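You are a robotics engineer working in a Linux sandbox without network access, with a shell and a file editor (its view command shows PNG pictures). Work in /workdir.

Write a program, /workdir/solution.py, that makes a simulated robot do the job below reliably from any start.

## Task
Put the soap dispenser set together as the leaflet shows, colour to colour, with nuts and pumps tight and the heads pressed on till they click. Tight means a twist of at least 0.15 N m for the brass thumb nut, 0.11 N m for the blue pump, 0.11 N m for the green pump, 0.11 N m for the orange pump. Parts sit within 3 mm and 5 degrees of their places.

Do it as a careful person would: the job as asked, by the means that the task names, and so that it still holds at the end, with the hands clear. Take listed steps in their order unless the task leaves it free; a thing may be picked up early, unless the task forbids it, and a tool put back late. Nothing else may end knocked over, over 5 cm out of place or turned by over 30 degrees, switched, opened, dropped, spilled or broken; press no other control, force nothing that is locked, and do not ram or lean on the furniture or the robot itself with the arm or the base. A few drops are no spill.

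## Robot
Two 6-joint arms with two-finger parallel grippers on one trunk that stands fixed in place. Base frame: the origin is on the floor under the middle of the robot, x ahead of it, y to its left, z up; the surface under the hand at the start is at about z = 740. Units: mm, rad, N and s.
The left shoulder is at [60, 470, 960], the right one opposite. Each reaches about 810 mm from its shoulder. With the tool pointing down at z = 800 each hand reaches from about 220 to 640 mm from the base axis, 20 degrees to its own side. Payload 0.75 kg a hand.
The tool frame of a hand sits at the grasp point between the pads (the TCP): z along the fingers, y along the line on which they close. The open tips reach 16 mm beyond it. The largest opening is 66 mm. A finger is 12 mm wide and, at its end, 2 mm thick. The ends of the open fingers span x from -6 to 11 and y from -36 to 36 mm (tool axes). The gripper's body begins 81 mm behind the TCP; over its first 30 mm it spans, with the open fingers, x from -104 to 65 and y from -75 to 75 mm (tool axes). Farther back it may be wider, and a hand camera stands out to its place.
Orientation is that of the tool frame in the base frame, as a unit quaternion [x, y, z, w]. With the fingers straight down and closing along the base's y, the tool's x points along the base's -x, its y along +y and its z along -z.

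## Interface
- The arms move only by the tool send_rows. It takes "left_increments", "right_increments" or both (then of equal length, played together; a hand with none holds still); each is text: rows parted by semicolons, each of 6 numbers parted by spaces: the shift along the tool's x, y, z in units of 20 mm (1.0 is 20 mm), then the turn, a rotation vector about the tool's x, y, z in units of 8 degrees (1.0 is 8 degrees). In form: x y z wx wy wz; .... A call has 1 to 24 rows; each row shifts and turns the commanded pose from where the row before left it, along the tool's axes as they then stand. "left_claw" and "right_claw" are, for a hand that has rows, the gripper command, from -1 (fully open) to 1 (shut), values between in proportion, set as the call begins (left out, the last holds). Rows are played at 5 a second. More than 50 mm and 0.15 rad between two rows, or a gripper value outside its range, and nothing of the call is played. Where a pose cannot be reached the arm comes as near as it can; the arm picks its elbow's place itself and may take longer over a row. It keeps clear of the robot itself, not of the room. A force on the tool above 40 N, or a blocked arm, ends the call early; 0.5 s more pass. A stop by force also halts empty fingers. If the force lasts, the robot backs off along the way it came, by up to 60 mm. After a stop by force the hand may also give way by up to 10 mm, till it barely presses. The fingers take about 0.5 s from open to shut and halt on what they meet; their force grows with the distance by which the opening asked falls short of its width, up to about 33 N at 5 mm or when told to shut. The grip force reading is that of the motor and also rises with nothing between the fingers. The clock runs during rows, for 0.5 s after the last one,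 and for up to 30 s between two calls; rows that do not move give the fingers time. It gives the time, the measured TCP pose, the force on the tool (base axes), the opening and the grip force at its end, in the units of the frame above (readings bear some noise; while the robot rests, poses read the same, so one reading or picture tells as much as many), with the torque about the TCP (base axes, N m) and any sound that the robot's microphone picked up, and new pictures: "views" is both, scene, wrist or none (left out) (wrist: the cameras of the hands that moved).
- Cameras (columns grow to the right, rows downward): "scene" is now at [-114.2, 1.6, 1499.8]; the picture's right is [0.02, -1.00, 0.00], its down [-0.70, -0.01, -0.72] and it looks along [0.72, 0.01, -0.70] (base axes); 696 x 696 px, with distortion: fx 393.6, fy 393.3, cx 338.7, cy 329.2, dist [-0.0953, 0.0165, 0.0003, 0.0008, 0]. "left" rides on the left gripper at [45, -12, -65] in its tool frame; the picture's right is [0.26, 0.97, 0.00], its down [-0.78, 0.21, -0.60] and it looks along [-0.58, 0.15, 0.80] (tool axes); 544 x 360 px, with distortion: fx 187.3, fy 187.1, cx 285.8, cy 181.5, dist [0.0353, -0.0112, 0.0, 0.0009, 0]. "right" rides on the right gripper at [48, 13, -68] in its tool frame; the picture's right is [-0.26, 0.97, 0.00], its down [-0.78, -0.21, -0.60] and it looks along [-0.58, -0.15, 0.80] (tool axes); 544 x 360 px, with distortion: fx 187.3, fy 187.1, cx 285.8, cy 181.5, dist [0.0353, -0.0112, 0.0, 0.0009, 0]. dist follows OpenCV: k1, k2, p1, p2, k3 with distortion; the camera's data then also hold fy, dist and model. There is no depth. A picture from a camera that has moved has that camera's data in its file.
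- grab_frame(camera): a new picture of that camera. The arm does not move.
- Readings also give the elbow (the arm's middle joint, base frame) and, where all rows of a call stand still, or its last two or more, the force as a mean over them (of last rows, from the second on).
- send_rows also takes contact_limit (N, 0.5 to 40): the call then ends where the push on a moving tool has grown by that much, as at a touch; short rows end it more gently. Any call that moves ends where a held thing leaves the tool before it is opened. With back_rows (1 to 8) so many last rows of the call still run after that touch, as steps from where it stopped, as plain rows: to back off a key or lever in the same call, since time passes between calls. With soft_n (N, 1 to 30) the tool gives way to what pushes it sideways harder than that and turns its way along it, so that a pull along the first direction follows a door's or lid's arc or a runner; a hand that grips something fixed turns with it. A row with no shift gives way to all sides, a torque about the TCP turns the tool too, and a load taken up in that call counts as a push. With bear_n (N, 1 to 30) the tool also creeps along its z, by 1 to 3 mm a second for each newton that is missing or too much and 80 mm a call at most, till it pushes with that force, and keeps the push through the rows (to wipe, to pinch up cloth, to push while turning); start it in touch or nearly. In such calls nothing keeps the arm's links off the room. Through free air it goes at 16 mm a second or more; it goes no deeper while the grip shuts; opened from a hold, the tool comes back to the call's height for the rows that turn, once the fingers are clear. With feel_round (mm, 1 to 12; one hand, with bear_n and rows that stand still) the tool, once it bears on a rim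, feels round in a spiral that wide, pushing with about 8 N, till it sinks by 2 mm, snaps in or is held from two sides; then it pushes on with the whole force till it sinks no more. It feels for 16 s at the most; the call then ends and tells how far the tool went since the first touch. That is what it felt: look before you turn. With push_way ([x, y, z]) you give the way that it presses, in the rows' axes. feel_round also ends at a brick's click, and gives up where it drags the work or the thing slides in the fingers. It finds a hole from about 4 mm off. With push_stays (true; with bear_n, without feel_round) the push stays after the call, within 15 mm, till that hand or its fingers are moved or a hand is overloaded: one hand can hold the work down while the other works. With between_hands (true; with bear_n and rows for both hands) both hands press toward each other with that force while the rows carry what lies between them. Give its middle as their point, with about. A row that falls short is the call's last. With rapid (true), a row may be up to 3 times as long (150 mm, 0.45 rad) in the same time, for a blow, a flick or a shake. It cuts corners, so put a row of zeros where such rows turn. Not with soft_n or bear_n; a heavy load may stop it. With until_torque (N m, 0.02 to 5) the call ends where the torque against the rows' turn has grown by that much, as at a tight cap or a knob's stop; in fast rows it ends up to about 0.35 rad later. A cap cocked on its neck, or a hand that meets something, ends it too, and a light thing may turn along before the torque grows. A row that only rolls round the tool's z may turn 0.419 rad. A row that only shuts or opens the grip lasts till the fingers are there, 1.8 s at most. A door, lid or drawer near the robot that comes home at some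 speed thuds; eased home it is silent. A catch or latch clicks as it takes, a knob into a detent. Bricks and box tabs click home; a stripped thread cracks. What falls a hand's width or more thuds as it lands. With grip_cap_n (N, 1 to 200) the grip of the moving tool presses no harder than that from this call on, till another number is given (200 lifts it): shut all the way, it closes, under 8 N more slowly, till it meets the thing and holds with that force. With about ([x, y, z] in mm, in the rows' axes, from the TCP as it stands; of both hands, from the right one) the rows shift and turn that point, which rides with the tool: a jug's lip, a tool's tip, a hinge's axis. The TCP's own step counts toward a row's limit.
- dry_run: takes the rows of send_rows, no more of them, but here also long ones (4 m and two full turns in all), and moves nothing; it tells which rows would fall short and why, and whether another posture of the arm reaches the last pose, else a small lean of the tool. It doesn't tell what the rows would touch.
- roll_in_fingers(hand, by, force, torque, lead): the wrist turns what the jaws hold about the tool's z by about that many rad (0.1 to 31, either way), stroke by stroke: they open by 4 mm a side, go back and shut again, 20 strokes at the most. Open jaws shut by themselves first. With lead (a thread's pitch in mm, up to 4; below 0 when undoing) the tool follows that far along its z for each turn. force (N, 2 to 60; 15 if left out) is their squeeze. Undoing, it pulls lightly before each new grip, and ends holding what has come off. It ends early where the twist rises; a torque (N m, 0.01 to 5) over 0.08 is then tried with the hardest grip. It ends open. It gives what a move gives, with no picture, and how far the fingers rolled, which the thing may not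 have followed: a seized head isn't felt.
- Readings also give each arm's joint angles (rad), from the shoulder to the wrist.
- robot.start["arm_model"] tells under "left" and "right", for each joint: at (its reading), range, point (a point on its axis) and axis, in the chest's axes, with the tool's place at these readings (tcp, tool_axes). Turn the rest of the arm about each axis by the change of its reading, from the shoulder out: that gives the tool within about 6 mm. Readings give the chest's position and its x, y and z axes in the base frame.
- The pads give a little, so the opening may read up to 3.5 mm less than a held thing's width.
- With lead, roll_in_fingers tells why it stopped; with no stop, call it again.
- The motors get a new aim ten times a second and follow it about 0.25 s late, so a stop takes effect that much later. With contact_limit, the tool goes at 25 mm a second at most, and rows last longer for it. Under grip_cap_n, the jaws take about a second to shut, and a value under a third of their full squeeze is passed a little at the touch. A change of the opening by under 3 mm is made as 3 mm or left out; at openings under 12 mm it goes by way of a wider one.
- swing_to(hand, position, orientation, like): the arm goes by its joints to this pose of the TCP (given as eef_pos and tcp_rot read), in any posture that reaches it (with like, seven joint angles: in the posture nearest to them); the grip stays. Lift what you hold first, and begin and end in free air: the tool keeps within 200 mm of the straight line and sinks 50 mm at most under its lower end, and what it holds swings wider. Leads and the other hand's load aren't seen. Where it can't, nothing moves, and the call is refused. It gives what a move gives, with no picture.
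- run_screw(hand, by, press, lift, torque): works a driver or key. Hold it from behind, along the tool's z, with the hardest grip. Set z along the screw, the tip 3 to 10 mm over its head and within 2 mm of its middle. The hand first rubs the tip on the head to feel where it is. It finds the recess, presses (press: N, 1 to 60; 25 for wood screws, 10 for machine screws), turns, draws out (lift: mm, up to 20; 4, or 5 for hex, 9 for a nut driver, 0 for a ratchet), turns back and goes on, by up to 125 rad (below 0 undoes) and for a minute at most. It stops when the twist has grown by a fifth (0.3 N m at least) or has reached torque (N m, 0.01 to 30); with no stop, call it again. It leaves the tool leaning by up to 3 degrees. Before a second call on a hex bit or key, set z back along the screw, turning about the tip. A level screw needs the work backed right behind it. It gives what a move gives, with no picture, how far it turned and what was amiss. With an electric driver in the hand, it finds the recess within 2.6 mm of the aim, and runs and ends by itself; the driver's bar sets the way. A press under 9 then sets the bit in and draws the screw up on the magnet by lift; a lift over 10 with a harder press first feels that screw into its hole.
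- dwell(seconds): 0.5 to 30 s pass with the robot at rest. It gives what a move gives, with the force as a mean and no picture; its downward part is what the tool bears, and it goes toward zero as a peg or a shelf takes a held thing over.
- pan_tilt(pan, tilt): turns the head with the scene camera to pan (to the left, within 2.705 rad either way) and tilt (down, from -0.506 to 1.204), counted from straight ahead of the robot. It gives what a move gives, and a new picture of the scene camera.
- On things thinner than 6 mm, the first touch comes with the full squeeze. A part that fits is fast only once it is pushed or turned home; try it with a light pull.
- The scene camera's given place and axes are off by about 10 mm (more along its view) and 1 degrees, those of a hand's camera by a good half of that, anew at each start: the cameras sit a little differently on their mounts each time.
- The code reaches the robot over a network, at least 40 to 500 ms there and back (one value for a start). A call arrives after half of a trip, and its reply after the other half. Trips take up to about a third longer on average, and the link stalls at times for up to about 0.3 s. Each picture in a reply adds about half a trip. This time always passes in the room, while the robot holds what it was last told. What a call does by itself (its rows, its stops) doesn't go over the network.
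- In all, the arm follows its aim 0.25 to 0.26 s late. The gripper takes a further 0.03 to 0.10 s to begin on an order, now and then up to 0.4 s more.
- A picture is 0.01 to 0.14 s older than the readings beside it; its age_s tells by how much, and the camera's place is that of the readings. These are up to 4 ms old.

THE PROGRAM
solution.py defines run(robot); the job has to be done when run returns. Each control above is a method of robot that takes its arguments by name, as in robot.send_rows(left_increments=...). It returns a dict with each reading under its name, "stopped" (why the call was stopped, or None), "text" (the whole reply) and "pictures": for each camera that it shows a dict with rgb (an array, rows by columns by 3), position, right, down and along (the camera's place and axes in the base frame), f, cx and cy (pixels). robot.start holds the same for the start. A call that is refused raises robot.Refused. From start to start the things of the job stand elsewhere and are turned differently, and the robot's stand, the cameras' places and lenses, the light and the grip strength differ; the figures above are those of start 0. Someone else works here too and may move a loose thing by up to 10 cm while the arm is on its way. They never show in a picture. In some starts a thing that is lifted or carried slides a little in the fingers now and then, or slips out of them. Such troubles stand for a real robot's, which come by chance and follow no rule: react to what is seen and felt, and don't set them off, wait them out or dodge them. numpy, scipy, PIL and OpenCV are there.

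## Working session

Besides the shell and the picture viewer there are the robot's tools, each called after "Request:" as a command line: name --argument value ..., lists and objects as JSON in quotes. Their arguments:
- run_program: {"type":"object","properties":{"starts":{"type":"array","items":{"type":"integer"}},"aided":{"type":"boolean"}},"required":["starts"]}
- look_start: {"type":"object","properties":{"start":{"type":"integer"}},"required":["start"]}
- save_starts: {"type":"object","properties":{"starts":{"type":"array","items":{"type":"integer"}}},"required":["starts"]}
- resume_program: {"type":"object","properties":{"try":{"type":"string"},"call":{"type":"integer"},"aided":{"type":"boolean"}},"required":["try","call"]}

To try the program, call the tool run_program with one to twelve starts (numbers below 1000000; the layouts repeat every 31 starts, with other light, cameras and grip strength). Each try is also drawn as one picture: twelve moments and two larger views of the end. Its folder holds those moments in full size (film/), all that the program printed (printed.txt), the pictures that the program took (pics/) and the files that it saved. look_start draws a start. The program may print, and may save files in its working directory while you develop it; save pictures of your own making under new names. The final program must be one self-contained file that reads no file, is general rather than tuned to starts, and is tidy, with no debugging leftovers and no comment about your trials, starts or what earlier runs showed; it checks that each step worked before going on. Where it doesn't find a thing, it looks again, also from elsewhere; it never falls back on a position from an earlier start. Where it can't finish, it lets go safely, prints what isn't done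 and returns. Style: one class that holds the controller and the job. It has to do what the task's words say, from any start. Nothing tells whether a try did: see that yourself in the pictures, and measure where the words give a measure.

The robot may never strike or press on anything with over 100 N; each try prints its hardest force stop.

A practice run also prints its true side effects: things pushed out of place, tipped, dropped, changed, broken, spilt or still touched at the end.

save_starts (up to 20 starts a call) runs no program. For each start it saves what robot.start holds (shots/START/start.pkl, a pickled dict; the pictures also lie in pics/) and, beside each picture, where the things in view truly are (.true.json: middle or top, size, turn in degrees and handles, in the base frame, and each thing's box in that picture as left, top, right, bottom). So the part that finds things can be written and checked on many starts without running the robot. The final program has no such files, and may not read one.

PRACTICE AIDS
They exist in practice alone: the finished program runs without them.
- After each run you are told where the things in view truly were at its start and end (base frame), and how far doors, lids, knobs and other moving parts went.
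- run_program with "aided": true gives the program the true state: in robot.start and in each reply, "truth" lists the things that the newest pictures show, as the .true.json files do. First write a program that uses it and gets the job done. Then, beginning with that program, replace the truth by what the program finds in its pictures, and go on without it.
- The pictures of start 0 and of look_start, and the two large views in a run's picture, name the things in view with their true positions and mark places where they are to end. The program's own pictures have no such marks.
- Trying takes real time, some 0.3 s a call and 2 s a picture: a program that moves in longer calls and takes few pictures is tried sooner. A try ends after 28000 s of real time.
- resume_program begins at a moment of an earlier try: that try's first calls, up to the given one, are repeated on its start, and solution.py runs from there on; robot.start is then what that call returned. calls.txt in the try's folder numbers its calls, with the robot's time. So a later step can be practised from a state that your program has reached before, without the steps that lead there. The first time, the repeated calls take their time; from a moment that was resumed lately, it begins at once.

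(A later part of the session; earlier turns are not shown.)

```bash
cd /workdir && cat src/a_geom.py src/b_shapes.py
```

```text
"""Puts the soap dispenser set together with two arms.

The hands first calibrate their joints and cameras on the stand and survey the
table. Every part is then found again from close by, gripped, measured in the
fingers and fitted, in the leaflet's order: bottles, neck bar, nuts, pumps and
heads. Each step is checked by sight or touch before the next one begins.

Lengths are in mm, angles in rad unless a name says degrees. A pose is a 4 x 4
matrix in the base frame.
"""
from functools import lru_cache
from types import SimpleNamespace as Record

import cv2
import numpy as np
from scipy.ndimage import map_coordinates
from scipy.optimize import least_squares
from scipy.spatial import ConvexHull
from scipy.spatial.transform import Rotation

# ---------------------------------------------------------------- geometry

UP = np.array([0.0, 0.0, 1.0])


def rot_x(a):
    c, s = np.cos(a), np.sin(a)
    return np.array([[1, 0, 0], [0, c, -s], [0, s, c]])


def rot_y(a):
    c, s = np.cos(a), np.sin(a)
    return np.array([[c, 0, s], [0, 1, 0], [-s, 0, c]])


def rot_z(a):
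    c, s = np.cos(a), np.sin(a)
    return np.array([[c, -s, 0], [s, c, 0], [0, 0, 1]])


def pose(rotation=None, position=(0, 0, 0)):
    T = np.eye(4)
    if rotation is not None:
        T[:3, :3] = rotation
    T[:3, 3] = position
    return T


def inverse(T):
    return pose(T[:3, :3].T, -T[:3, :3].T @ T[:3, 3])


def apply(T, points):
    return np.asarray(points, float) @ T[:3, :3].T + T[:3, 3]


def shifted(T, by):
    return pose(T[:3, :3], T[:3, 3] + by)


def to_pose(v):
    """The pose of a shift and a rotation vector."""
    return pose(cv2.Rodrigues(np.array(v[3:6], float))[0], v[:3])


def to_vector(T):
    return np.r_[T[:3, 3], Rotation.from_matrix(T[:3, :3]).as_rotvec()]


def nudged(T, v):
    """T shifted and turned about its own origin, both in base axes."""
    return pose(to_pose(v)[:3, :3] @ T[:3, :3], T[:3, 3] + v[:3])


def turned_about(T, point, angle):
    """T turned about the vertical through a point."""
    return pose(rot_z(angle), point - rot_z(angle) @ point) @ T


def between(A, B, share):
    turn = to_vector(inverse(A) @ B)[3:] * share
    return pose(A[:3, :3] @ to_pose(np.r_[0, 0, 0, turn])[:3, :3],
                A[:3, 3] + share * (B[:3, 3] - A[:3, 3]))


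def straight(A, B, step):
    """Poses from A (left out) to B, about a step apart."""
    move = to_vector(inverse(A) @ B)
    count = int(max(np.linalg.norm(move[:3]), 200 * np.linalg.norm(move[3:])) / step) + 1
    return [between(A, B, k / count) for k in range(1, count + 1)]


def unit(v):
    return v / (np.linalg.norm(v, axis=-1, keepdims=True) + 1e-12)


def wrap(angle, period=2 * np.pi):
    return (angle + period / 2) % period - period / 2


def heading(T):
    return np.arctan2(T[1, 0], T[0, 0])


def lean(T):
    """Degrees between a pose's z axis and the vertical."""
    return np.degrees(np.arccos(np.clip(T[2, 2], -1, 1)))


def tool_axes(azimuth, tilt, roll=0.0):
    """A tool that points down, tilted toward an azimuth and rolled about its z."""
    return rot_z(azimuth) @ rot_y(np.pi - tilt) @ rot_z(roll)


# -------------------------------------------------------------- kinematics

HANDS = ("left", "right")
OTHER = {"left": "right", "right": "left"}
MIRROR = {"left": -1.0, "right": 1.0}
SHOULDER = {"left": np.array([60.0, 470, 960]), "right": np.array([60.0, -470, 960])}
UPPER_ARM = np.array([60.0, 0, 300])
FOREARM, HAND_LENGTH = 300.0, 199.7
JOINT_LOW = np.array([-3.0, -1.7, 0.36, -2.95, -1.75, -2.97])
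JOINT_HIGH = np.array([3.0, 1.17, 2.9, 2.95, 2.1, 2.97])


def links(hand, q):
    """Axes of the arm's links, with the elbow's and the wrist's place."""
    s = MIRROR[hand]
    waist = rot_z(s * q[0])
    upper = waist @ rot_y(q[1])
    fore = upper @ rot_y(q[2])
    rolled = fore @ rot_z(s * q[3])
    bent = rolled @ rot_y(q[4])
    elbow = SHOULDER[hand] + upper @ UPPER_ARM
    return (upper, fore, rolled, bent, bent @ rot_z(s * q[5])), elbow, elbow + FOREARM * fore[:, 2]


def forward(hand, q):
    axes, _, wrist = links(hand, q)
    return pose(axes[4], wrist + HAND_LENGTH * axes[4][:, 2])


def joint_lines(hand, q):
    """A point on each joint's axis, and its direction."""
    (upper, fore, rolled, bent, _), elbow, wrist = links(hand, q)
    s = MIRROR[hand]
    return (np.array([SHOULDER[hand], SHOULDER[hand], elbow, wrist, wrist, wrist]),
            np.array([s * UP, upper[:, 1], upper[:, 1], s * fore[:, 2], rolled[:, 1], s * bent[:, 2]]))


def jacobian(hand, q, point):
    places, axes = joint_lines(hand, q)
    return np.vstack([np.cross(axes, point - places).T, axes.T])


def gravity_torque(hand, q):
    """N m that the arm's own weight puts on each joint."""
    (upper, fore, _, bent, tool), elbow, wrist = links(hand, q)
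    places, axes = joint_lines(hand, q)
    torque = np.zeros(6)
    for joints, mass, centre in ((2, 0.79, SHOULDER[hand] + upper @ [21, 0, 206]),
                                 (3, 0.32, elbow + 106 * fore[:, 2]),
                                 (4, 0.41, elbow + 251 * fore[:, 2]),
                                 (5, 0.12, wrist + 47 * bent[:, 2]),
                                 (6, 0.60, wrist + tool @ [-22, 0, 120])):
        arm = centre - places[:joints]
        torque[:joints] += 0.00981 * mass * (axes[:joints, 1] * arm[:, 0] - axes[:joints, 0] * arm[:, 1])
    return torque


def postures(hand, poses):
    """Joint angles for many tool poses, shaped (pose, wrist flip, joint); NaN where out of reach."""
    s, upper = MIRROR[hand], np.linalg.norm(UPPER_ARM)
    R = poses[:, :3, :3]
    wrist = poses[:, :3, 3] - HAND_LENGTH * R[:, :, 2] - SHOULDER[hand]
    azimuth = np.arctan2(wrist[:, 1], wrist[:, 0])
    cosine = ((wrist ** 2).sum(1) - upper ** 2 - FOREARM ** 2) / (2 * upper * FOREARM)
    bend = np.arccos(np.clip(cosine, -1, 1))
    pitch = (np.arctan2(np.hypot(wrist[:, 0], wrist[:, 1]), wrist[:, 2])
             - np.arctan2(FOREARM * np.sin(bend), upper + FOREARM * np.cos(bend)))
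    kink = np.arctan2(UPPER_ARM[0], UPPER_ARM[2])
    ca, sa, cp, sp = np.cos(azimuth), np.sin(azimuth), np.cos(pitch + bend), np.sin(pitch + bend)
    M = np.array([[ca * cp, sa * cp, -sp], [-sa, ca, 0 * sa], [ca * sp, sa * sp, cp]]).transpose(2, 0, 1) @ R
    q = np.stack([np.stack([s * azimuth, pitch - kink, bend + kink,
                            s * np.arctan2(f * M[:, 1, 2], f * M[:, 0, 2]),
                            f * np.arccos(np.clip(M[:, 2, 2], -1, 1)),
                            s * np.arctan2(f * M[:, 2, 1], -f * M[:, 2, 0])], 1) for f in (1, -1)], 1)
    q[((q < JOINT_LOW) | (q > JOINT_HIGH)).any(2)] = np.nan
    return q


def joint_path(hand, poses, q):
    """Joint angles that follow poses from q on without a jump; None where the arm can't."""
    path = []
    for options in postures(hand, np.array(poses)):
        jumps = np.nan_to_num(np.abs(options - q).max(1), nan=9)
        if jumps.min() > 0.6:
            return None
        q = options[jumps.argmin()]
        path.append(q)
    return path


# ------------------------------------------------------------ convex pieces

def convex(points, colour):
    """A convex piece: corners, face planes, and edges with the faces on either side."""
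    points = np.asarray(points, float)
    hull = ConvexHull(points)
    face, k = np.nonzero(hull.neighbors > np.arange(len(hull.neighbors))[:, None])
    near, far = hull.equations[face], hull.equations[hull.neighbors[face, k]]
    sharp = (near[:, :3] * far[:, :3]).sum(1) < 0.99999
    corners = points[hull.vertices]
    centre = (corners.min(0) + corners.max(0)) / 2
    return Record(corners=corners, colour=colour, planes=np.unique(hull.equations.round(5), axis=0),
                  start=points[hull.simplices[face, (k + 1) % 3]][sharp],
                  end=points[hull.simplices[face, (k + 2) % 3]][sharp],
                  near=near[sharp], far=far[sharp], centre=centre, half=corners.max(0) - centre, round=False,
                  radius=np.linalg.norm(corners - centre, axis=1).max())


def box(x, y, z, colour):
    return convex([(a, b, c) for a in x for b in y for c in z], colour)


def ring(rx, ry, z, centre=(0, 0), sides=24):
    a = np.arange(sides) * 2 * np.pi / sides
    return np.c_[centre[0] + rx * np.cos(a), centre[1] + ry * np.sin(a), np.full(sides, float(z))]


def lathe(profile, colour, centre=(0, 0), sides=24):
    """A piece about the z axis from rows of (z, radius) or (z, x radius, y radius)."""
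    grow = 2 / (1 + np.cos(np.pi / sides))
    piece = convex(np.vstack([ring(grow * row[1], grow * row[-1], row[0], centre, sides)
                              for row in profile]), colour)
    piece.round = True
    return piece


def along_edges(start, end, spacing):
    """Points along line segments, with the number of the segment that each lies on."""
    length = np.linalg.norm(end - start, axis=1)
    reach = np.r_[0, np.cumsum(length)]
    at = np.arange(spacing / 2, reach[-1], spacing)
    index = np.searchsorted(reach, at) - 1
    share = (at - reach[index]) / length[index]
    return start[index] + share[:, None] * (end - start)[index], index


def distance_to(piece, points):
    """About how far points lie outside a piece; a round one counts as the cylinder that holds it."""
    off = np.abs(points - piece.centre)
    if piece.round:
        squeeze = piece.half[0] / piece.half[1]
        beyond = np.stack([np.hypot(off[:, 0], off[:, 1] * squeeze) - piece.half[0], off[:, 2] - piece.half[2]])
    else:
        beyond = (off - piece.half).T
    distance = np.sqrt((np.maximum(beyond, 0) ** 2).sum(0)) + np.minimum(beyond.max(0), 0)
    if not piece.round and np.abs(piece.planes[:, :3]).max(1).min() < 0.999:
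        distance = np.maximum(distance, (points @ piece.planes[:, :3].T + piece.planes[:, 3]).max(1))
    return distance


def pierces(piece, eye, points, limit=1.0, margin=0.0):
    """Which rays from the eye to the points meet the piece before that share of their length."""
    rays = points - eye
    hit = np.zeros(len(points), bool)
    near = np.linalg.norm(np.cross(unit(rays), piece.centre - eye), axis=1) < piece.radius + abs(margin)
    if near.any():
        slope = rays[near] @ piece.planes[:, :3].T + 1e-12
        t = (margin - piece.planes[:, :3] @ eye - piece.planes[:, 3]) / slope
        enter, leave = np.where(slope < 0, t, 0).max(1), np.where(slope > 0, t, np.inf).min(1)
        hit[near] = (enter < leave) & (enter < limit)
    return hit


# ------------------------------------------------------ the set and the hand

TABLE = 740.0
COLOURS = ("blue", "green", "orange")
WELLS = {"blue": 85.0, "green": 0.0, "orange": -85.0}
POSTS = (143.0, -143.0)
WELL_FLOOR, POST_TOP, STUD_TOP = 10.0, 107.0, 125.5
NECK_TOP = WELL_FLOOR + 120


def shape(kind, colour, pieces, holes=()):
    corners = np.vstack([piece.corners for piece in pieces])
    return Record(kind=kind, colour=colour, pieces=pieces, holes=holes, corners=corners,
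                  low=corners.min(0), high=corners.max(0))


def bottle_shape(colour):
    return shape("bottle", colour, [
        lathe([(0, 23.3, 34.5), (58, 23.3, 34.5), (72, 21.5, 28.5)], colour, sides=32),
        lathe([(72, 21.5, 28.5), (84, 17, 21)], colour),
        lathe([(84, 17, 21), (96, 11.5, 11.5)], colour),
        lathe([(96, 11), (120, 11)], colour)])


def pump_shape(colour):
    return shape("pump", colour, [
        lathe([(0, 15), (18, 15)], colour), lathe([(18, 7.5), (26, 7.5)], colour, sides=16),
        lathe([(26, 4), (38, 4)], "white", sides=16), lathe([(-30, 2), (-18.6, 6), (0, 6)], "white", sides=16),
        lathe([(-98, 2), (-30, 2)], "white", sides=12)])


def head_shape(colour):
    spout = [(x, side * half, z) for x, half in ((8, 7.3), (35.5, 3)) for side in (1, -1) for z in (15, 21.5)]
    return shape("head", colour, [lathe([(13, 13), (21.3, 13), (23, 11.2)], colour),
                                  lathe([(0, 8), (13, 8)], colour, sides=16), convex(spout, colour)])


BOTTLES = {colour: bottle_shape(colour) for colour in COLOURS}
PUMPS = {colour: pump_shape(colour) for colour in COLOURS}
HEADS = {colour: head_shape(colour) for colour in COLOURS}
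NUT = shape("nut", "brass", [lathe([(6, 12), (17, 12)], "brass"), lathe([(0, 7.6), (6, 7.6)], "brass", sides=16)])
STAND = shape("stand", "dark", [box((-42.5, 42.5), (-160, 160), (0, 30), "dark")]
              + [lathe([(30, 6.5), (POST_TOP, 6.5)], "metal", (0, y), 16) for y in POSTS]
              + [lathe([(POST_TOP, 3), (STUD_TOP, 3)], "metal", (0, y), 12) for y in POSTS])
BAR = shape("bar", "metal", [box((-21, 21), (-158, 158), (0, 6), "metal")],
            [(0, y, 6, 13) for y in WELLS.values()] + [(0, y, 6, 3.5) for y in POSTS])
REST = shape("rest", "wood", [box((-30, 30), (y - 6, y + 6), (0, 16), "wood") for y in (110, -110)]
             + [box((-6, 6), (-104, 104), (0, 4), "wood")])
PEG_BOARD = shape("peg board", "wood", [box((-30, 30), (-100, 100), (0, 12), "wood")]
                  + [lathe([(12, 7), (24, 3)], None, (0, y), 8) for y in (-65, 0, 65)])
HOLDER = shape("holder", "metal", [box((-20, 20), (-105, 105), (105, 108), "metal"),
                                   box((-40, 40), (-105, 105), (0, 4), "metal")]
               + [box((-20, 20), (y - 2, y + 2), (4, 105), "metal") for y in (103, -103)],
               [(0, y, 108, 7) for y in (-70, 0, 70)])
LEAFLET = shape("leaflet", "white", [convex([(x + dx, y, z) for x, z in ((0, 0), (134, 265)) for dx in (0, 2)
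                                             for y in (-210, 210)], "white")])

PAD = np.array([3.0, 0.0, 10.0])
OPEN = 66.0
MOUNTS = {"left": to_pose([47.8, -12.2, -67.4, -0.544, -0.419, 1.263]),
          "right": to_pose([47.8, 12.7, -68.7, -0.448, -0.583, 1.760])}


def finger_ends(gap):
    """The tapering ends of the fingers, as the hand's camera sees them."""
    corners = [(x, y, z) for z, xs, ys in ((16.5, (0, 6.5), (0.1, 1.8)), (-30, (-18.5, 21), (3.2, 24)))
               for x in xs for y in ys]
    return shape("fingers", "dark", [convex([(x, side * (gap / 2 + y), z) for x, y, z in corners], "dark")
                                     for side in (1, -1)])


def finger_roots(gap):
    return [box(x, (side * (gap / 2 + 1), side * (gap / 2 + 30)), z, None) for side in (1, -1)
            for x, z in (((10, 37), (-60, -33)), ((-30, 23), (-60, -29)))]


def filled(x, y, z, radius):
    """Balls (x, y, z, radius) that fill a box."""
    axes = [np.linspace(low + radius, high - radius, max(2, int(np.ceil((high - low) / (1.4 * radius)))))
            if high - low > 2 * radius else [(low + high) / 2] for low, high in (x, y, z)]
    return [(a, b, c, 1.15 * radius) for a in axes[0] for b in axes[1] for c in axes[2]]


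@lru_cache(maxsize=None)
def hand_balls(gap):
    """The gripper as balls in the tool frame."""
    balls = (filled((-38, 32), (-78, 78), (-101, -72), 14.5) + filled((44, 68), (-26, 26), (-94, -68), 12)
             + filled((-118, -40), (-26, 26), (-141, -90), 18) + filled((-42, 42), (-36, 36), (-150, -100), 24)
             + [(0, 0, -175, 36), (0, 0, -205, 36)])
    finger = filled((-28, 32), (4, 32), (-72, -34), 14)
    for z in (15.2, 12, 8.5, 4.5, 0, -5, -11, -18, -26):
        share = (16.5 - z) / 46.5
        radius = max(1.4, 0.9 + 9.5 * share)
        low, high = -0.5 - 18 * share + radius, 7 + 14 * share - radius
        finger += [(x, 3.1 * share + radius, z, radius) for x in np.linspace(low, high, 3)]
    return np.array(balls + [(x, side * (gap / 2 + y), z, r) for side in (1, -1) for x, y, z, r in finger])


def part_balls(model):
    """A part as balls in its own frame."""
    balls = []
    for piece in model.pieces:
        radius = max(piece.half.min(), 3.0)
        apart = max(radius, piece.half.max() / 11)
        spans = [np.linspace(-1, 1, int(np.ceil(2 * (half - radius) / apart)) + 1) * (half - radius)
                 if half > radius + 0.5 else [0.0] for half in piece.half]
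        grid = np.array([(x, y, z) for x in spans[0] for y in spans[1] for z in spans[2]])
        if piece.round and len(spans[0]) > 1:
            size = np.abs(grid[:, :2]).max(0)
            grid[:, :2] /= np.maximum(np.linalg.norm(grid[:, :2] / size, axis=1), 1)[:, None]
        balls += [(*(piece.centre + point), radius) for point in grid]
    return np.array(balls)
```

```bash
cd /workdir && cat src/c_vision.py
```

```text
# ----------------------------------------------------------------- pictures

CHROMA = {"blue": (-0.75, -0.25, 1.0), "green": (-0.7, 1.0, -0.3), "orange": (1.0, -0.6, -0.4),
          "brass": (0.4, 0.6, -1.0), "wood": (1.0, 0.0, -1.0), "white": (0.33, 0.33, 0.33),
          "metal": (0.33, 0.33, 0.33), "dark": (-0.33, -0.33, -0.33)}
HUES = {"blue": (200, 240, 0.45), "green": (105, 165, 0.33), "orange": (8, 29, 0.62),
        "brass": (36, 56, 0.55), "wood": (22, 42, 0.25)}
WORKSPACE = ((480, 30), (290, 660))


def new_view(picture, T, near=True):
    """A picture with its lens and pose; colours are scaled so that the table is grey 128."""
    rgb = picture["rgb"].astype(np.float32)
    pixels = rgb[::3, ::3].reshape(-1, 3)
    light = pixels.mean(1)
    pixels = pixels[light > 0.7 * np.percentile(light, 85)]
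    return Record(rgb=rgb * (128 / np.median(pixels, 0)), T=T, lens=np.array(picture["dist"], float),
                  K=np.array([[picture["f"], 0, picture["cx"]], [0, picture["fy"], picture["cy"]], [0, 0, 1]]),
                  hidden=np.zeros(rgb.shape[:2], np.uint8), layers={}, near=near)


def camera_pose(view, offset, mount):
    return forward(view.hand, view.joints + offset) @ mount


def layer(view, colour):
    """A picture that is high inside things of a colour."""
    if colour not in view.layers:
        view.layers[colour] = view.rgb @ np.array(CHROMA[colour], np.float32)
    return view.layers[colour]


def colour_mask(view, colour):
    if ("mask", colour) not in view.layers:
        if "hsv" not in view.layers:
            view.layers["hsv"] = cv2.cvtColor(cv2.GaussianBlur(view.rgb, (0, 0), 0.6), cv2.COLOR_RGB2HSV)
        hue, saturation, value = cv2.split(view.layers["hsv"])
        low, high, vivid = HUES[colour]
        view.layers["mask", colour] = ((hue > low) & (hue < high) & (saturation > vivid)
                                       & (saturation * value > 20)).astype(np.uint8)
    return view.layers["mask", colour]


def project(view, points, T=None):
    """Pixels of points that are given in the frame T (the base frame if left out)."""
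    seen = apply(inverse(view.T) if T is None else inverse(view.T) @ T, points)
    return to_pixels(view, seen)


def to_pixels(view, seen):
    depth = np.maximum(seen[..., 2], 1e-2)
    x, y = seen[..., 0] / depth, seen[..., 1] / depth
    k1, k2, p1, p2 = view.lens[:4]
    r = np.minimum(x * x + y * y, 3.6)
    gain = 1 + k1 * r + k2 * r * r + p1 * 2 * np.clip(y, -2, 2) + p2 * 2 * np.clip(x, -2, 2)
    return np.stack([view.K[0, 0] * (x * gain + p2 * r) + view.K[0, 2],
                     view.K[1, 1] * (y * gain + p1 * r) + view.K[1, 2]], -1).clip(-9000, 9000)


def on_level(view, pixel, height):
    """Where the ray through a pixel meets a level plane; None if it looks above it."""
    x, y = cv2.undistortPoints(np.array([[pixel]], float), view.K, view.lens)[0, 0]
    ray = view.T[:3, :3] @ [x, y, 1]
    scale = (height - view.T[2, 3]) / ray[2]
    return view.T[:3, 3] + scale * ray if scale > 0 else None


def sample(image, pixels, order=1):
    return map_coordinates(image, [pixels[..., 1], pixels[..., 0]], order=order, mode="nearest")


def in_sight(view, pixels, border=3):
    height, width = view.hidden.shape
    return ((pixels > border).all(-1) & (pixels < [width - 1 - border, height - 1 - border]).all(-1)
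            & (sample(view.hidden, pixels, 0) == 0))


def paint(image, view, pieces, T, value=1, origin=(0, 0)):
    """Fills the outlines of pieces into an image whose corner lies at a pixel of the view."""
    relative = inverse(view.T) @ T
    for piece in pieces:
        points = piece.corners
        if piece.radius > 25:
            points = np.vstack([points, along_edges(piece.start, piece.end, 4.0)[0]])
        seen = apply(relative, points)
        seen = seen[seen[:, 2] > 3]
        if len(seen) > 2:
            outline = cv2.convexHull(((to_pixels(view, seen) - origin) * 16).astype(np.int32))
            cv2.fillConvexPoly(image, outline, value, shift=4)
    return image


def unobstructed(view, points, blockers, margin=1.0):
    """Which points of the base frame the camera sees past these things."""
    free = np.ones(len(points), bool)
    for thing in blockers:
        back = inverse(thing.T)
        eye, local = apply(back, view.T[:3, 3]), apply(back, points)
        for piece in thing.shape.pieces:
            free &= ~pierces(piece, eye, local, 0.995, margin)
    return free


def outline(view, shape, T, blockers=(), spacing=2.5):
    """The visible outline of a shape: points in its frame, their outward normals in the picture, colours."""
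    eye = apply(inverse(T), view.T[:3, 3])
    found = []
    for piece in shape.pieces:
        rim = (piece.near[:, :3] @ eye + piece.near[:, 3] > 0) != (piece.far[:, :3] @ eye + piece.far[:, 3] > 0)
        if piece.colour is None or not rim.any():
            continue
        step = spacing * max(np.linalg.norm(piece.centre - eye), 60) / view.K[0, 0]
        points, edge = along_edges(piece.start[rim], piece.end[rim], step)
        across = unit(np.cross((piece.end - piece.start)[rim][edge], points - eye))
        across *= np.sign((across * (points - piece.centre)).sum(1))[:, None]
        keep = np.ones(len(points), bool)
        for other in shape.pieces:
            if other is not piece:
                alike = other.colour == piece.colour
                keep &= ~pierces(other, eye, points, 9.0 if alike else 0.998, 0.3)
        found.append((points[keep], (piece.end - piece.start)[rim][edge][keep], across[keep],
                      np.full(keep.sum(), piece.colour, object)))
    for x, y, z, radius in shape.holes if eye[2] > 0 else ():
        across = ring(1, 1, 0, sides=int(8 + 1.5 * radius))
        found.append(((x, y, z) + radius * across, np.cross(UP, across), across, np.full(len(across), "metal", object)))
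    points, tangents, across, colours = (np.concatenate(part) for part in zip(*found))
    pixels = project(view, points, T)
    normals = unit((project(view, points + 0.2 * unit(tangents), T) - pixels) @ [[0, 1], [-1, 0]])
    normals *= np.sign((normals * (project(view, points + 0.2 * across, T) - pixels)).sum(1))[:, None]
    keep = in_sight(view, pixels) & (apply(inverse(view.T) @ T, points)[:, 2] > 10)
    keep[keep] = unobstructed(view, apply(T, points[keep]), blockers)
    return points[keep], pixels[keep], normals[keep], colours[keep]


def match_edges(view, shape, T, reach, blockers=()):
    """Pairs the outline with the nearest fitting edges of the picture, up to reach pixels away."""
    points, pixels, normals, colours = outline(view, shape, T, blockers)
    steps = np.arange(-reach - 1.5, reach + 1.6, 0.5)
    lines = pixels[:, None] + steps[:, None] * normals[:, None]
    sideways = (normals @ [[0, 1], [-1, 0]])[:, None]
    fall = np.zeros((len(points), len(steps) - 4))
    for colour in set(colours):
        mine = colours == colour
        profile = sum(sample(layer(view, colour), lines[mine] + k * sideways[mine]) for k in (-0.8, 0, 0.8)) / 3
        drop = profile[:, :-4] - profile[:, 4:]
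        if colour == "dark":
            drop *= profile[:, :-4] > -75
        fall[mine] = np.abs(drop) if colour == "metal" else drop
    steps = steps[2:-2]
    peak = (fall[:, 1:-1] >= fall[:, :-2]) & (fall[:, 1:-1] > fall[:, 2:])
    best = 1 + np.argmax(peak * fall[:, 1:-1] * (1 - 0.6 * (steps[1:-1] / (reach + 0.5)) ** 2), 1)
    row = np.arange(len(best))
    before, top, after = fall[row, best - 1], fall[row, best], fall[row, best + 1]
    offset = steps[best] + 0.25 * np.clip((before - after) / (before - 2 * top + after - 1e-9), -1, 1)
    edges = pixels + offset[:, None] * normals
    weight = np.clip((top - 5) / 15, 0, 1) * peak[row, best - 1] * in_sight(view, edges)
    return Record(view=view, points=points, normals=normals, edges=edges, weight=weight,
                  offset=offset, colours=colours)


def edge_gaps(match, relative):
    """Weighted pixel gaps between matched edges and the outline at a pose in the camera's frame."""
    pixels = to_pixels(match.view, apply(relative, match.points))
    return match.weight * ((pixels - match.edges) * match.normals).sum(1)


def robust_fit(gaps, guess, mean, spread, tolerance, rounds=3):
    """Gauss-Newton on pixel gaps with a prior; outliers count less. Gives values and their spread."""
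    x = np.array(guess, float)
    for _ in range(rounds):
        r = gaps(x)
        J = np.stack([(gaps(x + 1e-3 * step) - r) / 1e-3 for step in np.diag(spread)], 1)
        w = 1.5 / (1 + (r / tolerance) ** 2) ** 2 / max(tolerance, 0.8) ** 2
        normal = J.T @ (J * w[:, None]) + np.eye(len(x))
        x -= spread * np.linalg.solve(normal, J.T @ (w * r) + (x - mean) / spread)
    return x, spread * np.sqrt(np.diag(np.linalg.inv(normal)))


def fit_shape(views, shape, place, spread, reaches=(6, 4, 3, 2), blockers=()):
    """Fits the pose place(x) of a shape to pictures; x is near zero, within about its spread."""
    spread = np.array(spread, float)
    x = zero = np.zeros(len(spread))
    for reach in reaches:
        matches = [match_edges(view, shape, place(x), reach, blockers) for view in views]
        backs = [inverse(view.T) for view in views]

        def gaps(values):
            T = place(values)
            return np.concatenate([edge_gaps(m, back @ T) for m, back in zip(matches, backs)])

        x, doubt = robust_fit(gaps, x, zero, spread, 0.35 * reach + 0.3)
    hits = np.concatenate([m.weight * (np.abs(m.offset) < 1.2) for m in matches])
    return Record(T=place(x), x=x, doubt=doubt, support=hits.sum(), share=hits.sum() / (len(hits) + 10))


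def level_grid(centre, reach, height, cell):
    """Points of a level plane around a centre, as rows along x and columns along y."""
    xs, ys = (middle + np.arange(-half, half + 1, cell) for middle, half in zip(centre, reach))
    return np.stack(np.broadcast_arrays(xs[:, None], ys, height), -1)


def from_above(view, image, grid):
    """An image of a view as it lies on a level grid, and how well the camera sees each point."""
    seen = apply(inverse(view.T), grid)
    pixels = to_pixels(view, seen).astype(np.float32)
    free = cv2.remap(1 - view.hidden, pixels, None, cv2.INTER_NEAREST) * (seen[..., 2] > 20)
    sharpness = np.clip(2.5 - np.linalg.norm(seen, axis=-1) / view.K[0, 0] / 2.0, 0, 1) if view.near else 1.0
    return cv2.remap(image, pixels, None, cv2.INTER_LINEAR), cv2.erode(free, None) * np.float32(sharpness)


def peaks(score, count, apart):
    """Rows and columns of the highest places of a map."""
    score = score.copy()
    for _ in range(count):
        row, column = np.unravel_index(score.argmax(), score.shape)
        yield row, column
        score[max(row - apart, 0):row + apart + 1, max(column - apart, 0):column + apart + 1] = -np.inf


def plate_guesses(views, shape, height, centre, reach, count=4, cell=4.0):
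    """Likely poses of a long flat thing, from the edges that the views show at the levels of its plates."""
    plates = [piece for piece in shape.pieces if piece.half[0] > 15 and piece.half[1] > 50]
    maps = []
    for plate in plates:
        grid = level_grid(centre, np.add(reach, 170), height + plate.centre[2] + plate.half[2], cell)
        total, seen = 0, 0.7
        for view in views:
            image, weight = from_above(view, cv2.GaussianBlur(layer(view, "white"), (0, 0), 0.8), grid)
            slope = (cv2.Sobel(image, -1, 0, 1) + 1j * cv2.Sobel(image, -1, 1, 0)) / 8
            total, seen = total + weight * slope ** 2 / (np.abs(slope) ** 2 + 9), seen + weight
        maps.append(total / seen)
    headings = np.radians(np.arange(-90, 90, 2.5))
    u, v = np.mgrid[-168:169:cell, -168:169:cell]
    scores = np.zeros((len(headings),) + grid.shape[:2], np.float32)
    for score, angle in zip(scores, headings):
        x, y = np.abs(u * np.cos(angle) + v * np.sin(angle)), np.abs(v * np.cos(angle) - u * np.sin(angle))
        for plate, edges in zip(plates, maps):
            sides = np.exp(-((x - plate.half[0]) / cell) ** 2) * (y < plate.half[1])
            ends = np.exp(-((y - plate.half[1]) / cell) ** 2) * (x < plate.half[0])
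            score += cv2.filter2D((edges * np.exp(-2j * angle)).real.astype(np.float32), -1,
                                  (sides - 2 * ends).astype(np.float32), borderType=cv2.BORDER_CONSTANT)
    best = np.where((np.abs(grid[..., :2] - centre) <= reach).all(-1), scores.max(0), -1e6)
    return [pose(rot_z(headings[scores[:, i, j].argmax()]), (*grid[i, j, :2], height))
            for i, j in peaks(best, count, 3)]


def best_views(views, point, count):
    """The nearest views that show a point."""
    showing = [view for view in views if apply(inverse(view.T), point)[2] > 10
               and in_sight(view, project(view, point[None]), 8)[0]]
    return sorted(showing, key=lambda view: np.linalg.norm(view.T[:3, 3] - point))[:count]


def fit_level(views, shape, T, spread=(8, 8, 0.3, 0.06), **options):
    """Fits the place and heading of a thing that stands level."""
    return fit_shape(views, shape, lambda x: nudged(T, np.r_[x[:3], 0, 0, x[3]]), spread, **options)


def find_plate(views, shape, height, centre, reach, blockers=()):
    fits = []
    for T in plate_guesses(views, shape, height, centre, reach):
        chosen = best_views(views, apply(T, shape.pieces[0].centre), 6) or views[:1]
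        fits.append(fit_level(chosen, shape, T, blockers=blockers))
    return max(fits, key=lambda fit: fit.share)


def find_leaflet(view, stand):
    """The leaflet leans behind the stand; where it isn't seen, that space is kept clear all the same."""
    guesses = [stand @ pose(None, (x, y, 0)) for x in range(150, 260, 20) for y in range(-80, 81, 20)]
    best = max((fit_level([view], LEAFLET, T, (15, 15, 0.3, 0.06), reaches=(5, 3, 2)) for T in guesses),
               key=lambda fit: fit.share)
    return best.T if best.share > 0.4 else stand @ pose(None, (170, 0, 0))
```

```bash
cd /workdir && cat src/d_plan.py src/e_motion.py src/f_survey.py
```

```text
# ----------------------------------------------------------------- planning

ROBOT_FRONT, ROBOT_DECK = 165.0, 850.0
PARKED = np.array([-0.2, -0.25, 1.6, 0.0, 1.4, 0.0])
SWEEP = np.array([1.1, 1.0, 0.8, 0.6, 0.7, 0.3])


def clearance(balls, poses, things, floor=TABLE, ample=30.0):
    """For each pose, how far balls that ride on it stay from the table, the robot's deck and the things."""
    points = balls[:, :3] @ poses[:, :3, :3].transpose(0, 2, 1) + poses[:, None, :3, 3]
    radii = balls[:, 3]
    deck = np.maximum(points[..., 0] - ROBOT_FRONT, points[..., 2] - ROBOT_DECK) + 10
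    free = np.minimum((np.minimum(points[..., 2] - floor, deck) - radii).min(1), ample)
    low, high = points.min(1) - radii.max() - ample, points.max(1) + radii.max() + ample
    for thing in things:
        corners = apply(thing.T, thing.shape.corners)
        near = np.flatnonzero((low < corners.max(0)).all(1) & (high > corners.min(0)).all(1) & (free > -4))
        local = apply(inverse(thing.T), points[near])
        outside = np.maximum(thing.shape.low - local, local - thing.shape.high).max(2)
        row, ball = np.nonzero(outside - radii < free[near, None])
        if len(row):
            gaps = np.min([distance_to(piece, local[row, ball]) for piece in thing.shape.pieces], 0)
            np.minimum.at(free, near[row], gaps - radii[ball])
    return free


def grasp(spot, azimuth, tilt, roll, depth=0.0, side=0.0):
    """The tool's pose in a part's frame, from angles in degrees; the pads meet at the spot."""
    axes = rot_z(np.radians(azimuth)) @ rot_x(np.radians(side)) @ tool_axes(0, *np.radians([tilt, roll]))
    return pose(axes, np.array(spot, float) - axes @ (PAD - [0, 0, depth]))


def carried(shape, grip):
    """The balls of a held part in the tool frame."""
    balls = part_balls(shape)
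    return np.c_[apply(grip, balls[:, :3]), balls[:, 3]]


def awkwardness(q):
    """A cost of postures near full stretch, a straight wrist or a joint's end; infinite where out of reach."""
    margin = np.minimum(q - JOINT_LOW, JOINT_HIGH - q)[..., 3:].min(-1)
    cost = (8 * np.maximum(1.0 - q[..., 2], 0) + 8 * np.maximum(0.35 - np.abs(q[..., 4]), 0)
            + 15 * np.maximum(0.2 - margin, 0) + 0.1 * np.abs(q[..., 3]) + 0.05 * np.abs(q[..., 5]))
    return np.nan_to_num(cost, nan=np.inf)


def rate(hand, poses, balls, things, floor=TABLE, least=1.5):
    """The best posture for each tool pose, and a cost that is infinite where it is out of reach or not free."""
    options = postures(hand, poses)
    costs = awkwardness(options)
    row, flip = np.arange(len(poses)), costs.argmin(1)
    cost = costs[row, flip]
    able = np.flatnonzero(np.isfinite(cost))
    for some in np.split(able, np.arange(1000, len(able), 1000)) if len(able) else ():
        room = clearance(balls, poses[some], things, floor)
        cost[some] += np.where(room < least, np.inf, 15 / np.maximum(room + 1, 1))
    return options[row, flip], cost


def raised(hand, q, rise):
    """A posture like q with the tool higher up, and nearer to the shoulder if it has to be."""
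    T = forward(hand, q)
    inward = unit((SHOULDER[hand] - T[:3, 3]) * [1, 1, 0])
    for share in (0, 0.3, 0.7):
        path = joint_path(hand, straight(T, shifted(T, rise * (UP + share * inward)), 25), q)
        if path and path[-1][2] > min(q[2], 0.6):
            return path[-1]
    return np.maximum(q - [0, rise / 450, 0, 0, 0, 0], JOINT_LOW)


def route(hand, start, goal, balls, things, floor=TABLE):
    """Postures to swing through from one to another, no higher than need be; None if there is no free way."""
    def room(stops):
        steps = [np.linspace(a, b, int(np.abs((b - a) * SWEEP).max() / 0.04) + 2) for a, b in zip(stops, stops[1:])]
        return clearance(balls, np.array([forward(hand, q) for q in np.vstack(steps)]), things, floor).min()

    needs = [min(room([q, q]) - 2, 20) for q in (start, goal)]
    if room([start, goal]) >= min(needs) and (min(needs) >= 16 or np.abs(goal - start).max() < 0.3):
        return [goal]
    ends = [[], []]
    for rise in (30, 60, 100, 150, 210, 280):
        for side, q in enumerate((start, goal)):
            high = raised(hand, q, rise)
            if room([q, high]) >= needs[side]:
                ends[side].append(high)
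        for way in ([*ends[0][-1:], goal], [*ends[1][-1:], goal], [*ends[0][-1:], *ends[1][-1:], goal]):
            high = ([start] * (len(way) < 3) + way)[:2 + (len(way) < 3)]
            if len(way) > 1 and room([start] + way) >= min(needs) and room(high) >= 16:
                return way
    return None


def aimed_at(target, distance, azimuths, tilts, rolls):
    """Tool poses that point at a target, from angles in degrees."""
    axes = [tool_axes(*np.radians([a, t, r])) for a in azimuths for t in tilts for r in rolls]
    return np.array([pose(R, target - distance * R[:, 2]) for R in axes])


# --------------------------------------------------------------- the program

STIFFNESS = np.array([72.0, 230, 260, 80, 90, 10.4])
SAG = np.array([0, 3.0, 2.15, 8, 8, 0]) / 1000
FRICTION = np.array([2.3, 3.8, 3.3, 3, 3.3, 2.6]) / 1000
FRICTION_UNDER_LOAD = 0.0015
ROW_UNITS = np.r_[[20.0] * 3, [np.radians(8)] * 3]
Setback = RuntimeError


class Assembler:
    """Holds the controller, what is known of the table, and the job."""

    def __init__(self, robot):
        self.robot = robot
        self.reading = robot.start
        self.arms = {}
        for hand in HANDS:
            q = self.read_joints(hand)
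            self.arms[hand] = Record(offset=np.zeros(6), mount=MOUNTS[hand], aim=q - SAG * gravity_torque(hand, q),
                                     goal=q, drag=np.zeros(6), push=np.zeros(6),
                                     held=None, grip=None)
        self.things = {}
        self.floor = TABLE + 125

    # ---- moving the arms

    def read_joints(self, hand):
        """The motors' angles, refined by the finer reading of the tool's place."""
        q = np.delete(np.array(self.reading[hand + "_joint angles"], float), 2)
        place = forward(hand, q)[:3, 3]
        J = jacobian(hand, q, place)[:3]
        return q + J.T @ np.linalg.solve(J @ J.T + 2e4 * np.eye(3), self.reading[hand + "_eef_pos"] - place)

    def joints(self, hand):
        return self.read_joints(hand) + self.arms[hand].offset

    def tool(self, hand):
        return forward(hand, self.joints(hand))

    def target(self, hand):
        return forward(hand, self.arms[hand].goal)

    def gap(self, hand):
        return float(self.reading[hand + "_finger_gap"])

    def note(self, reply):
        if "time" in reply:
            self.reading = reply
        return reply

    def command_for(self, hand, q):
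        """The motors' aim that brings the soft joints to q, against weight, friction and the wanted push."""
        arm = self.arms[hand]
        torque = jacobian(hand, q, apply(forward(hand, q), PAD)).T @ (arm.push * [0.001, 0.001, 0.001, 1, 1, 1])
        load = gravity_torque(hand, q)
        friction = FRICTION + FRICTION_UNDER_LOAD * np.abs(load - torque)
        return q - arm.offset - SAG * load + arm.drag * friction + torque / STIFFNESS

    def send(self, hand, aims, **options):
        """Plays a list of the motors' aims; a call that is cut short is a setback."""
        arm = self.arms[hand]
        poses = [forward(hand, aim) for aim in [arm.aim] + aims]
        rows = []
        for before, after in zip(poses, poses[1:]):
            step = to_vector(inverse(before) @ after)
            parts = int(max(np.linalg.norm(step[:3]) / 48, np.linalg.norm(step[3:]) / 0.145)) + 1
            marks = [between(before, after, k / parts) for k in range(parts + 1)]
            rows += [to_vector(inverse(a) @ b) / ROW_UNITS for a, b in zip(marks, marks[1:])]
        arm.aim = aims[-1]
        for first in range(0, len(rows), 24):
            text = "; ".join(" ".join(f"{value:.5f}" for value in row) for row in rows[first:first + 24])
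            reply = self.note(self.robot.send_rows(**{hand + "_increments": text}, **options))
            if reply["stopped"] or "out of reach" in reply["text"]:
                arm.aim, arm.goal = self.read_joints(hand), self.joints(hand)
                arm.drag, arm.push = np.zeros(6), np.zeros(6)
                raise Setback(f"the {hand} arm stopped: {reply['stopped'] or 'out of reach'}")
        return reply

    def play(self, hand, path, push=None, **options):
        """Moves through joint angles; a push (N and N m, base axes) is given for each of them or for the last."""
        arm = self.arms[hand]
        pushes = arm.push if push is None else np.array(push, float)
        if pushes.ndim == 1:
            pushes = np.linspace(arm.push, pushes, len(path) + 1)[1:]
        aims = []
        for q, arm.push in zip(path, pushes):
            arm.drag = np.clip(arm.drag + (q - arm.goal) / 0.0012, -1, 1)
            arm.goal = q
            aims.append(self.command_for(hand, q))
        return self.send(hand, aims, **options)

    def follow(self, hand, poses, **options):
        path = joint_path(hand, poses, self.arms[hand].goal)
        if path is None:
            raise Setback(f"the {hand} arm can't follow its way")
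        return self.play(hand, path, **options)

    def slide(self, hand, T, step=20.0, **options):
        """Moves the tool along a straight line."""
        return self.follow(hand, straight(self.target(hand), T, step), **options)

    def settle(self, hand, tolerance=1.0, tries=5):
        """Corrects what the soft joints fell short, by their readings."""
        arm = self.arms[hand]
        extra = np.zeros(6)
        for _ in range(tries):
            miss = apply(self.target(hand), PAD) - apply(self.tool(hand), PAD)
            if np.linalg.norm(miss * [1, 1, 0.6]) < tolerance:
                break
            short = arm.goal - self.joints(hand)
            extra = (extra + 0.5 * np.clip(short, -0.008, 0.008)) * (arm.drag * np.sign(short) > 0.9)
            arm.drag = np.clip(short / 0.002, -1, 1)
            self.send(hand, [self.command_for(hand, arm.goal) + extra])

    def swing(self, hand, q):
        """Goes by the joints; this also sets the commanded pose anew."""
        arm = self.arms[hand]
        arm.drag = np.clip((q - self.joints(hand)) / 0.002, -1, 1)
        aim = self.command_for(hand, q)
        T = forward(hand, aim)
        try:
            reply = self.note(self.robot.swing_to(hand=hand, position=T[:3, 3].tolist(), like=np.insert(aim, 2, 0).tolist(),
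                                                  orientation=Rotation.from_matrix(T[:3, :3]).as_quat().tolist()))
        except self.robot.Refused as refusal:
            raise Setback(f"the {hand} arm can't swing: {refusal}") from None
        arm.aim, arm.goal = aim, q
        if reply["stopped"]:
            arm.aim, arm.goal = self.read_joints(hand), self.joints(hand)
            raise Setback(f"the {hand} arm stopped: {reply['stopped']}")

    def set_gap(self, hand, gap, rows=2, **options):
        claw = float(np.clip(1 - 2 * gap / OPEN, -1, 1))
        return self.send(hand, [self.arms[hand].aim] * rows, **{hand + "_claw": claw}, **options)

    def look(self, hand):
        """A new view of a hand's camera, with the fingers blanked out."""
        arm = self.arms[hand]
        view = new_view(self.robot.grab_frame(camera=hand)["pictures"][hand], arm.mount)
        paint(view.hidden, view, finger_ends(self.gap(hand)).pieces + finger_roots(self.gap(hand)), np.eye(4))
        view.hidden = cv2.dilate(view.hidden, np.ones((7, 7), np.uint8))
        view.hand, view.joints = hand, self.read_joints(hand)
        view.T = camera_pose(view, arm.offset, arm.mount)
        return view


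    def obstacles(self, *left_out):
        """What stands on the table, but for what a hand holds and the names that are left out."""
        held = [arm.held for arm in self.arms.values()]
        return [thing for name, thing in self.things.items() if name not in held and name not in left_out]

    def balls(self, hand):
        """The hand with what it holds."""
        arm = self.arms[hand]
        balls = hand_balls(round(self.gap(hand)))
        return np.vstack([balls, carried(self.things[arm.held].shape, arm.grip)]) if arm.held else balls

    def travel(self, hand, q):
        """Swings to joint angles by a way that is free."""
        way = route(hand, self.arms[hand].goal, q, self.balls(hand), self.obstacles(), self.floor)
        if way is None:
            raise Setback(f"the {hand} arm has no free way")
        for stop in way:
            start = self.arms[hand].goal
            for piece in np.linspace(start, stop, int(np.abs((stop - start) * SWEEP).max()) + 2)[1:]:
                self.swing(hand, piece)

    def park(self, hand):
        if np.abs(self.arms[hand].goal - PARKED).max() > 0.05:
            self.travel(hand, PARKED)

    # ---- finding the stand, calibrating and surveying

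    def find_stand(self):
        """Finds the stand roughly with the head's camera."""
        for pan, tilt in ((0, 0.85), (0.3, 0.75), (-0.3, 0.75)):
            picture = self.note(self.robot.pan_tilt(pan=pan, tilt=tilt))["pictures"]["scene"]
            axes = np.array([picture[name] for name in ("right", "down", "along")]).T
            view = new_view(picture, pose(axes, picture["position"]), near=False)
            fit = find_plate([view], STAND, TABLE, *WORKSPACE)
            if fit.share > 0.4:
                self.things["stand"] = Record(shape=STAND, T=fit.T)
                self.things["leaflet"] = Record(shape=LEAFLET, T=find_leaflet(view, fit.T))
                return
        raise Setback("the stand is not to be seen")

    def view_stand(self, hand, count=8):
        """Views of the stand from postures that differ as much as they can, each with the stand's edges in it."""
        stand = self.things["stand"].T
        target = apply(stand, (0, -40 * MIRROR[hand], 30))
        poses = aimed_at(target, 215, range(-180, 180, 20), (5, 20, 35, 50), range(-180, 180, 45))
        q, cost = rate(hand, poses, hand_balls(OPEN), self.obstacles(), self.floor, least=25)
        q, poses = q[cost < 3], poses[cost < 3]
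        marks = np.c_[q * [5, 3, 3, 0.8, 1.5, 0.7], 3 * poses[:, :2, 2]]
        chosen = [np.argmax(np.linalg.norm(marks - marks.mean(0), axis=1))]
        while len(chosen) < count:
            chosen.append(np.argmax(np.linalg.norm(marks[:, None] - marks[chosen], axis=2).min(1)))
        views = []
        for view in self.tour(hand, q[chosen]):
            rough = max((fit_shape([view], STAND, lambda x: nudged(T, x), (12, 12, 12, 0.05, 0.05, 0.05), (9, 6, 4, 3, 2))
                         for T in plate_guesses([view], STAND, TABLE, stand[:2, 3], (70, 70))), key=lambda fit: fit.share)
            view.match = match_edges(view, STAND, rough.T, 2) if rough.share > 0.35 else None
            views.append(view)
        return views

    def tour(self, hand, stops):
        """Views from postures, the nearest one next; those that can't be got at are left out."""
        stops = list(stops)
        while stops:
            q = stops.pop(np.argmin([np.abs((q - self.arms[hand].goal) * SWEEP).sum() for q in stops]))
            try:
                self.travel(hand, q)
            except Setback:
                continue
            yield self.look(hand)

    def calibrate(self, views):
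        """Fits both arms' joint offsets and camera mounts, and the stand's pose, to views of the stand."""
        first = self.things["stand"].T

        def unpack(x):
            return ({hand: (x[at:at + 6], nudged(MOUNTS[hand], x[at + 6:at + 12])) for hand, at in zip(HANDS, (3, 15))},
                    nudged(first, np.r_[x[:2], 0, 0, 0, x[2]]))

        def gaps(x):
            arms, stand = unpack(x)
            return np.concatenate([edge_gaps(view.match, inverse(camera_pose(view, *arms[view.hand])) @ stand)
                                   for view in views if view.match])

        spread = np.r_[25, 25, 0.03, np.tile([0.015, 0.01, 0.01, 0.025, 0.025, 0.025, 5, 5, 5, 0.008, 0.008, 0.008], 2)]
        x = zero = np.zeros(len(spread))
        for tolerance, reach in ((30, 0), (8, 0), (3, 4), (1.5, 2), (1.0, 2), (0.8, 0)):
            x, _ = robust_fit(gaps, x, zero, spread, tolerance)
            arms, stand = unpack(x)
            for view in views if reach else ():
                view.T = camera_pose(view, *arms[view.hand])
                view.match = match_edges(view, STAND, stand, reach)
        for hand, arm in self.arms.items():
            arm.goal = arm.goal - arm.offset + arms[hand][0]
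            arm.offset, arm.mount = arms[hand]
        leaflet = self.things["leaflet"]
        self.things["stand"].T, leaflet.T = stand, stand @ inverse(first) @ leaflet.T
        return min(fit_level([view for view in views if view.hand == hand], STAND, stand, reaches=(2,)).share
                   for hand in HANDS)

    def view_table(self, hand, spots, turn=0):
        """Views down on spots of the table, as steep as the arm can."""
        stops = []
        for spot in spots:
            toward = np.degrees(np.arctan2(*(spot - SHOULDER[hand][:2])[::-1]))
            poses = np.vstack([aimed_at(np.r_[spot, TABLE], distance, toward + turn + np.array([0, 20, -20]),
                                        range(0, 50, 8), (0, 150, -150)) for distance in (195, 240)])
            q, cost = rate(hand, poses, hand_balls(OPEN), self.obstacles(), self.floor, least=25)
            cost += 6 * poses[:, 2, 2] + 0.02 * np.linalg.norm(poses[:, :3, 3] - np.r_[spot, TABLE], axis=1)
            stops += [q[cost.argmin()]] if np.isfinite(cost.min()) else []
        return list(self.tour(hand, stops))
```

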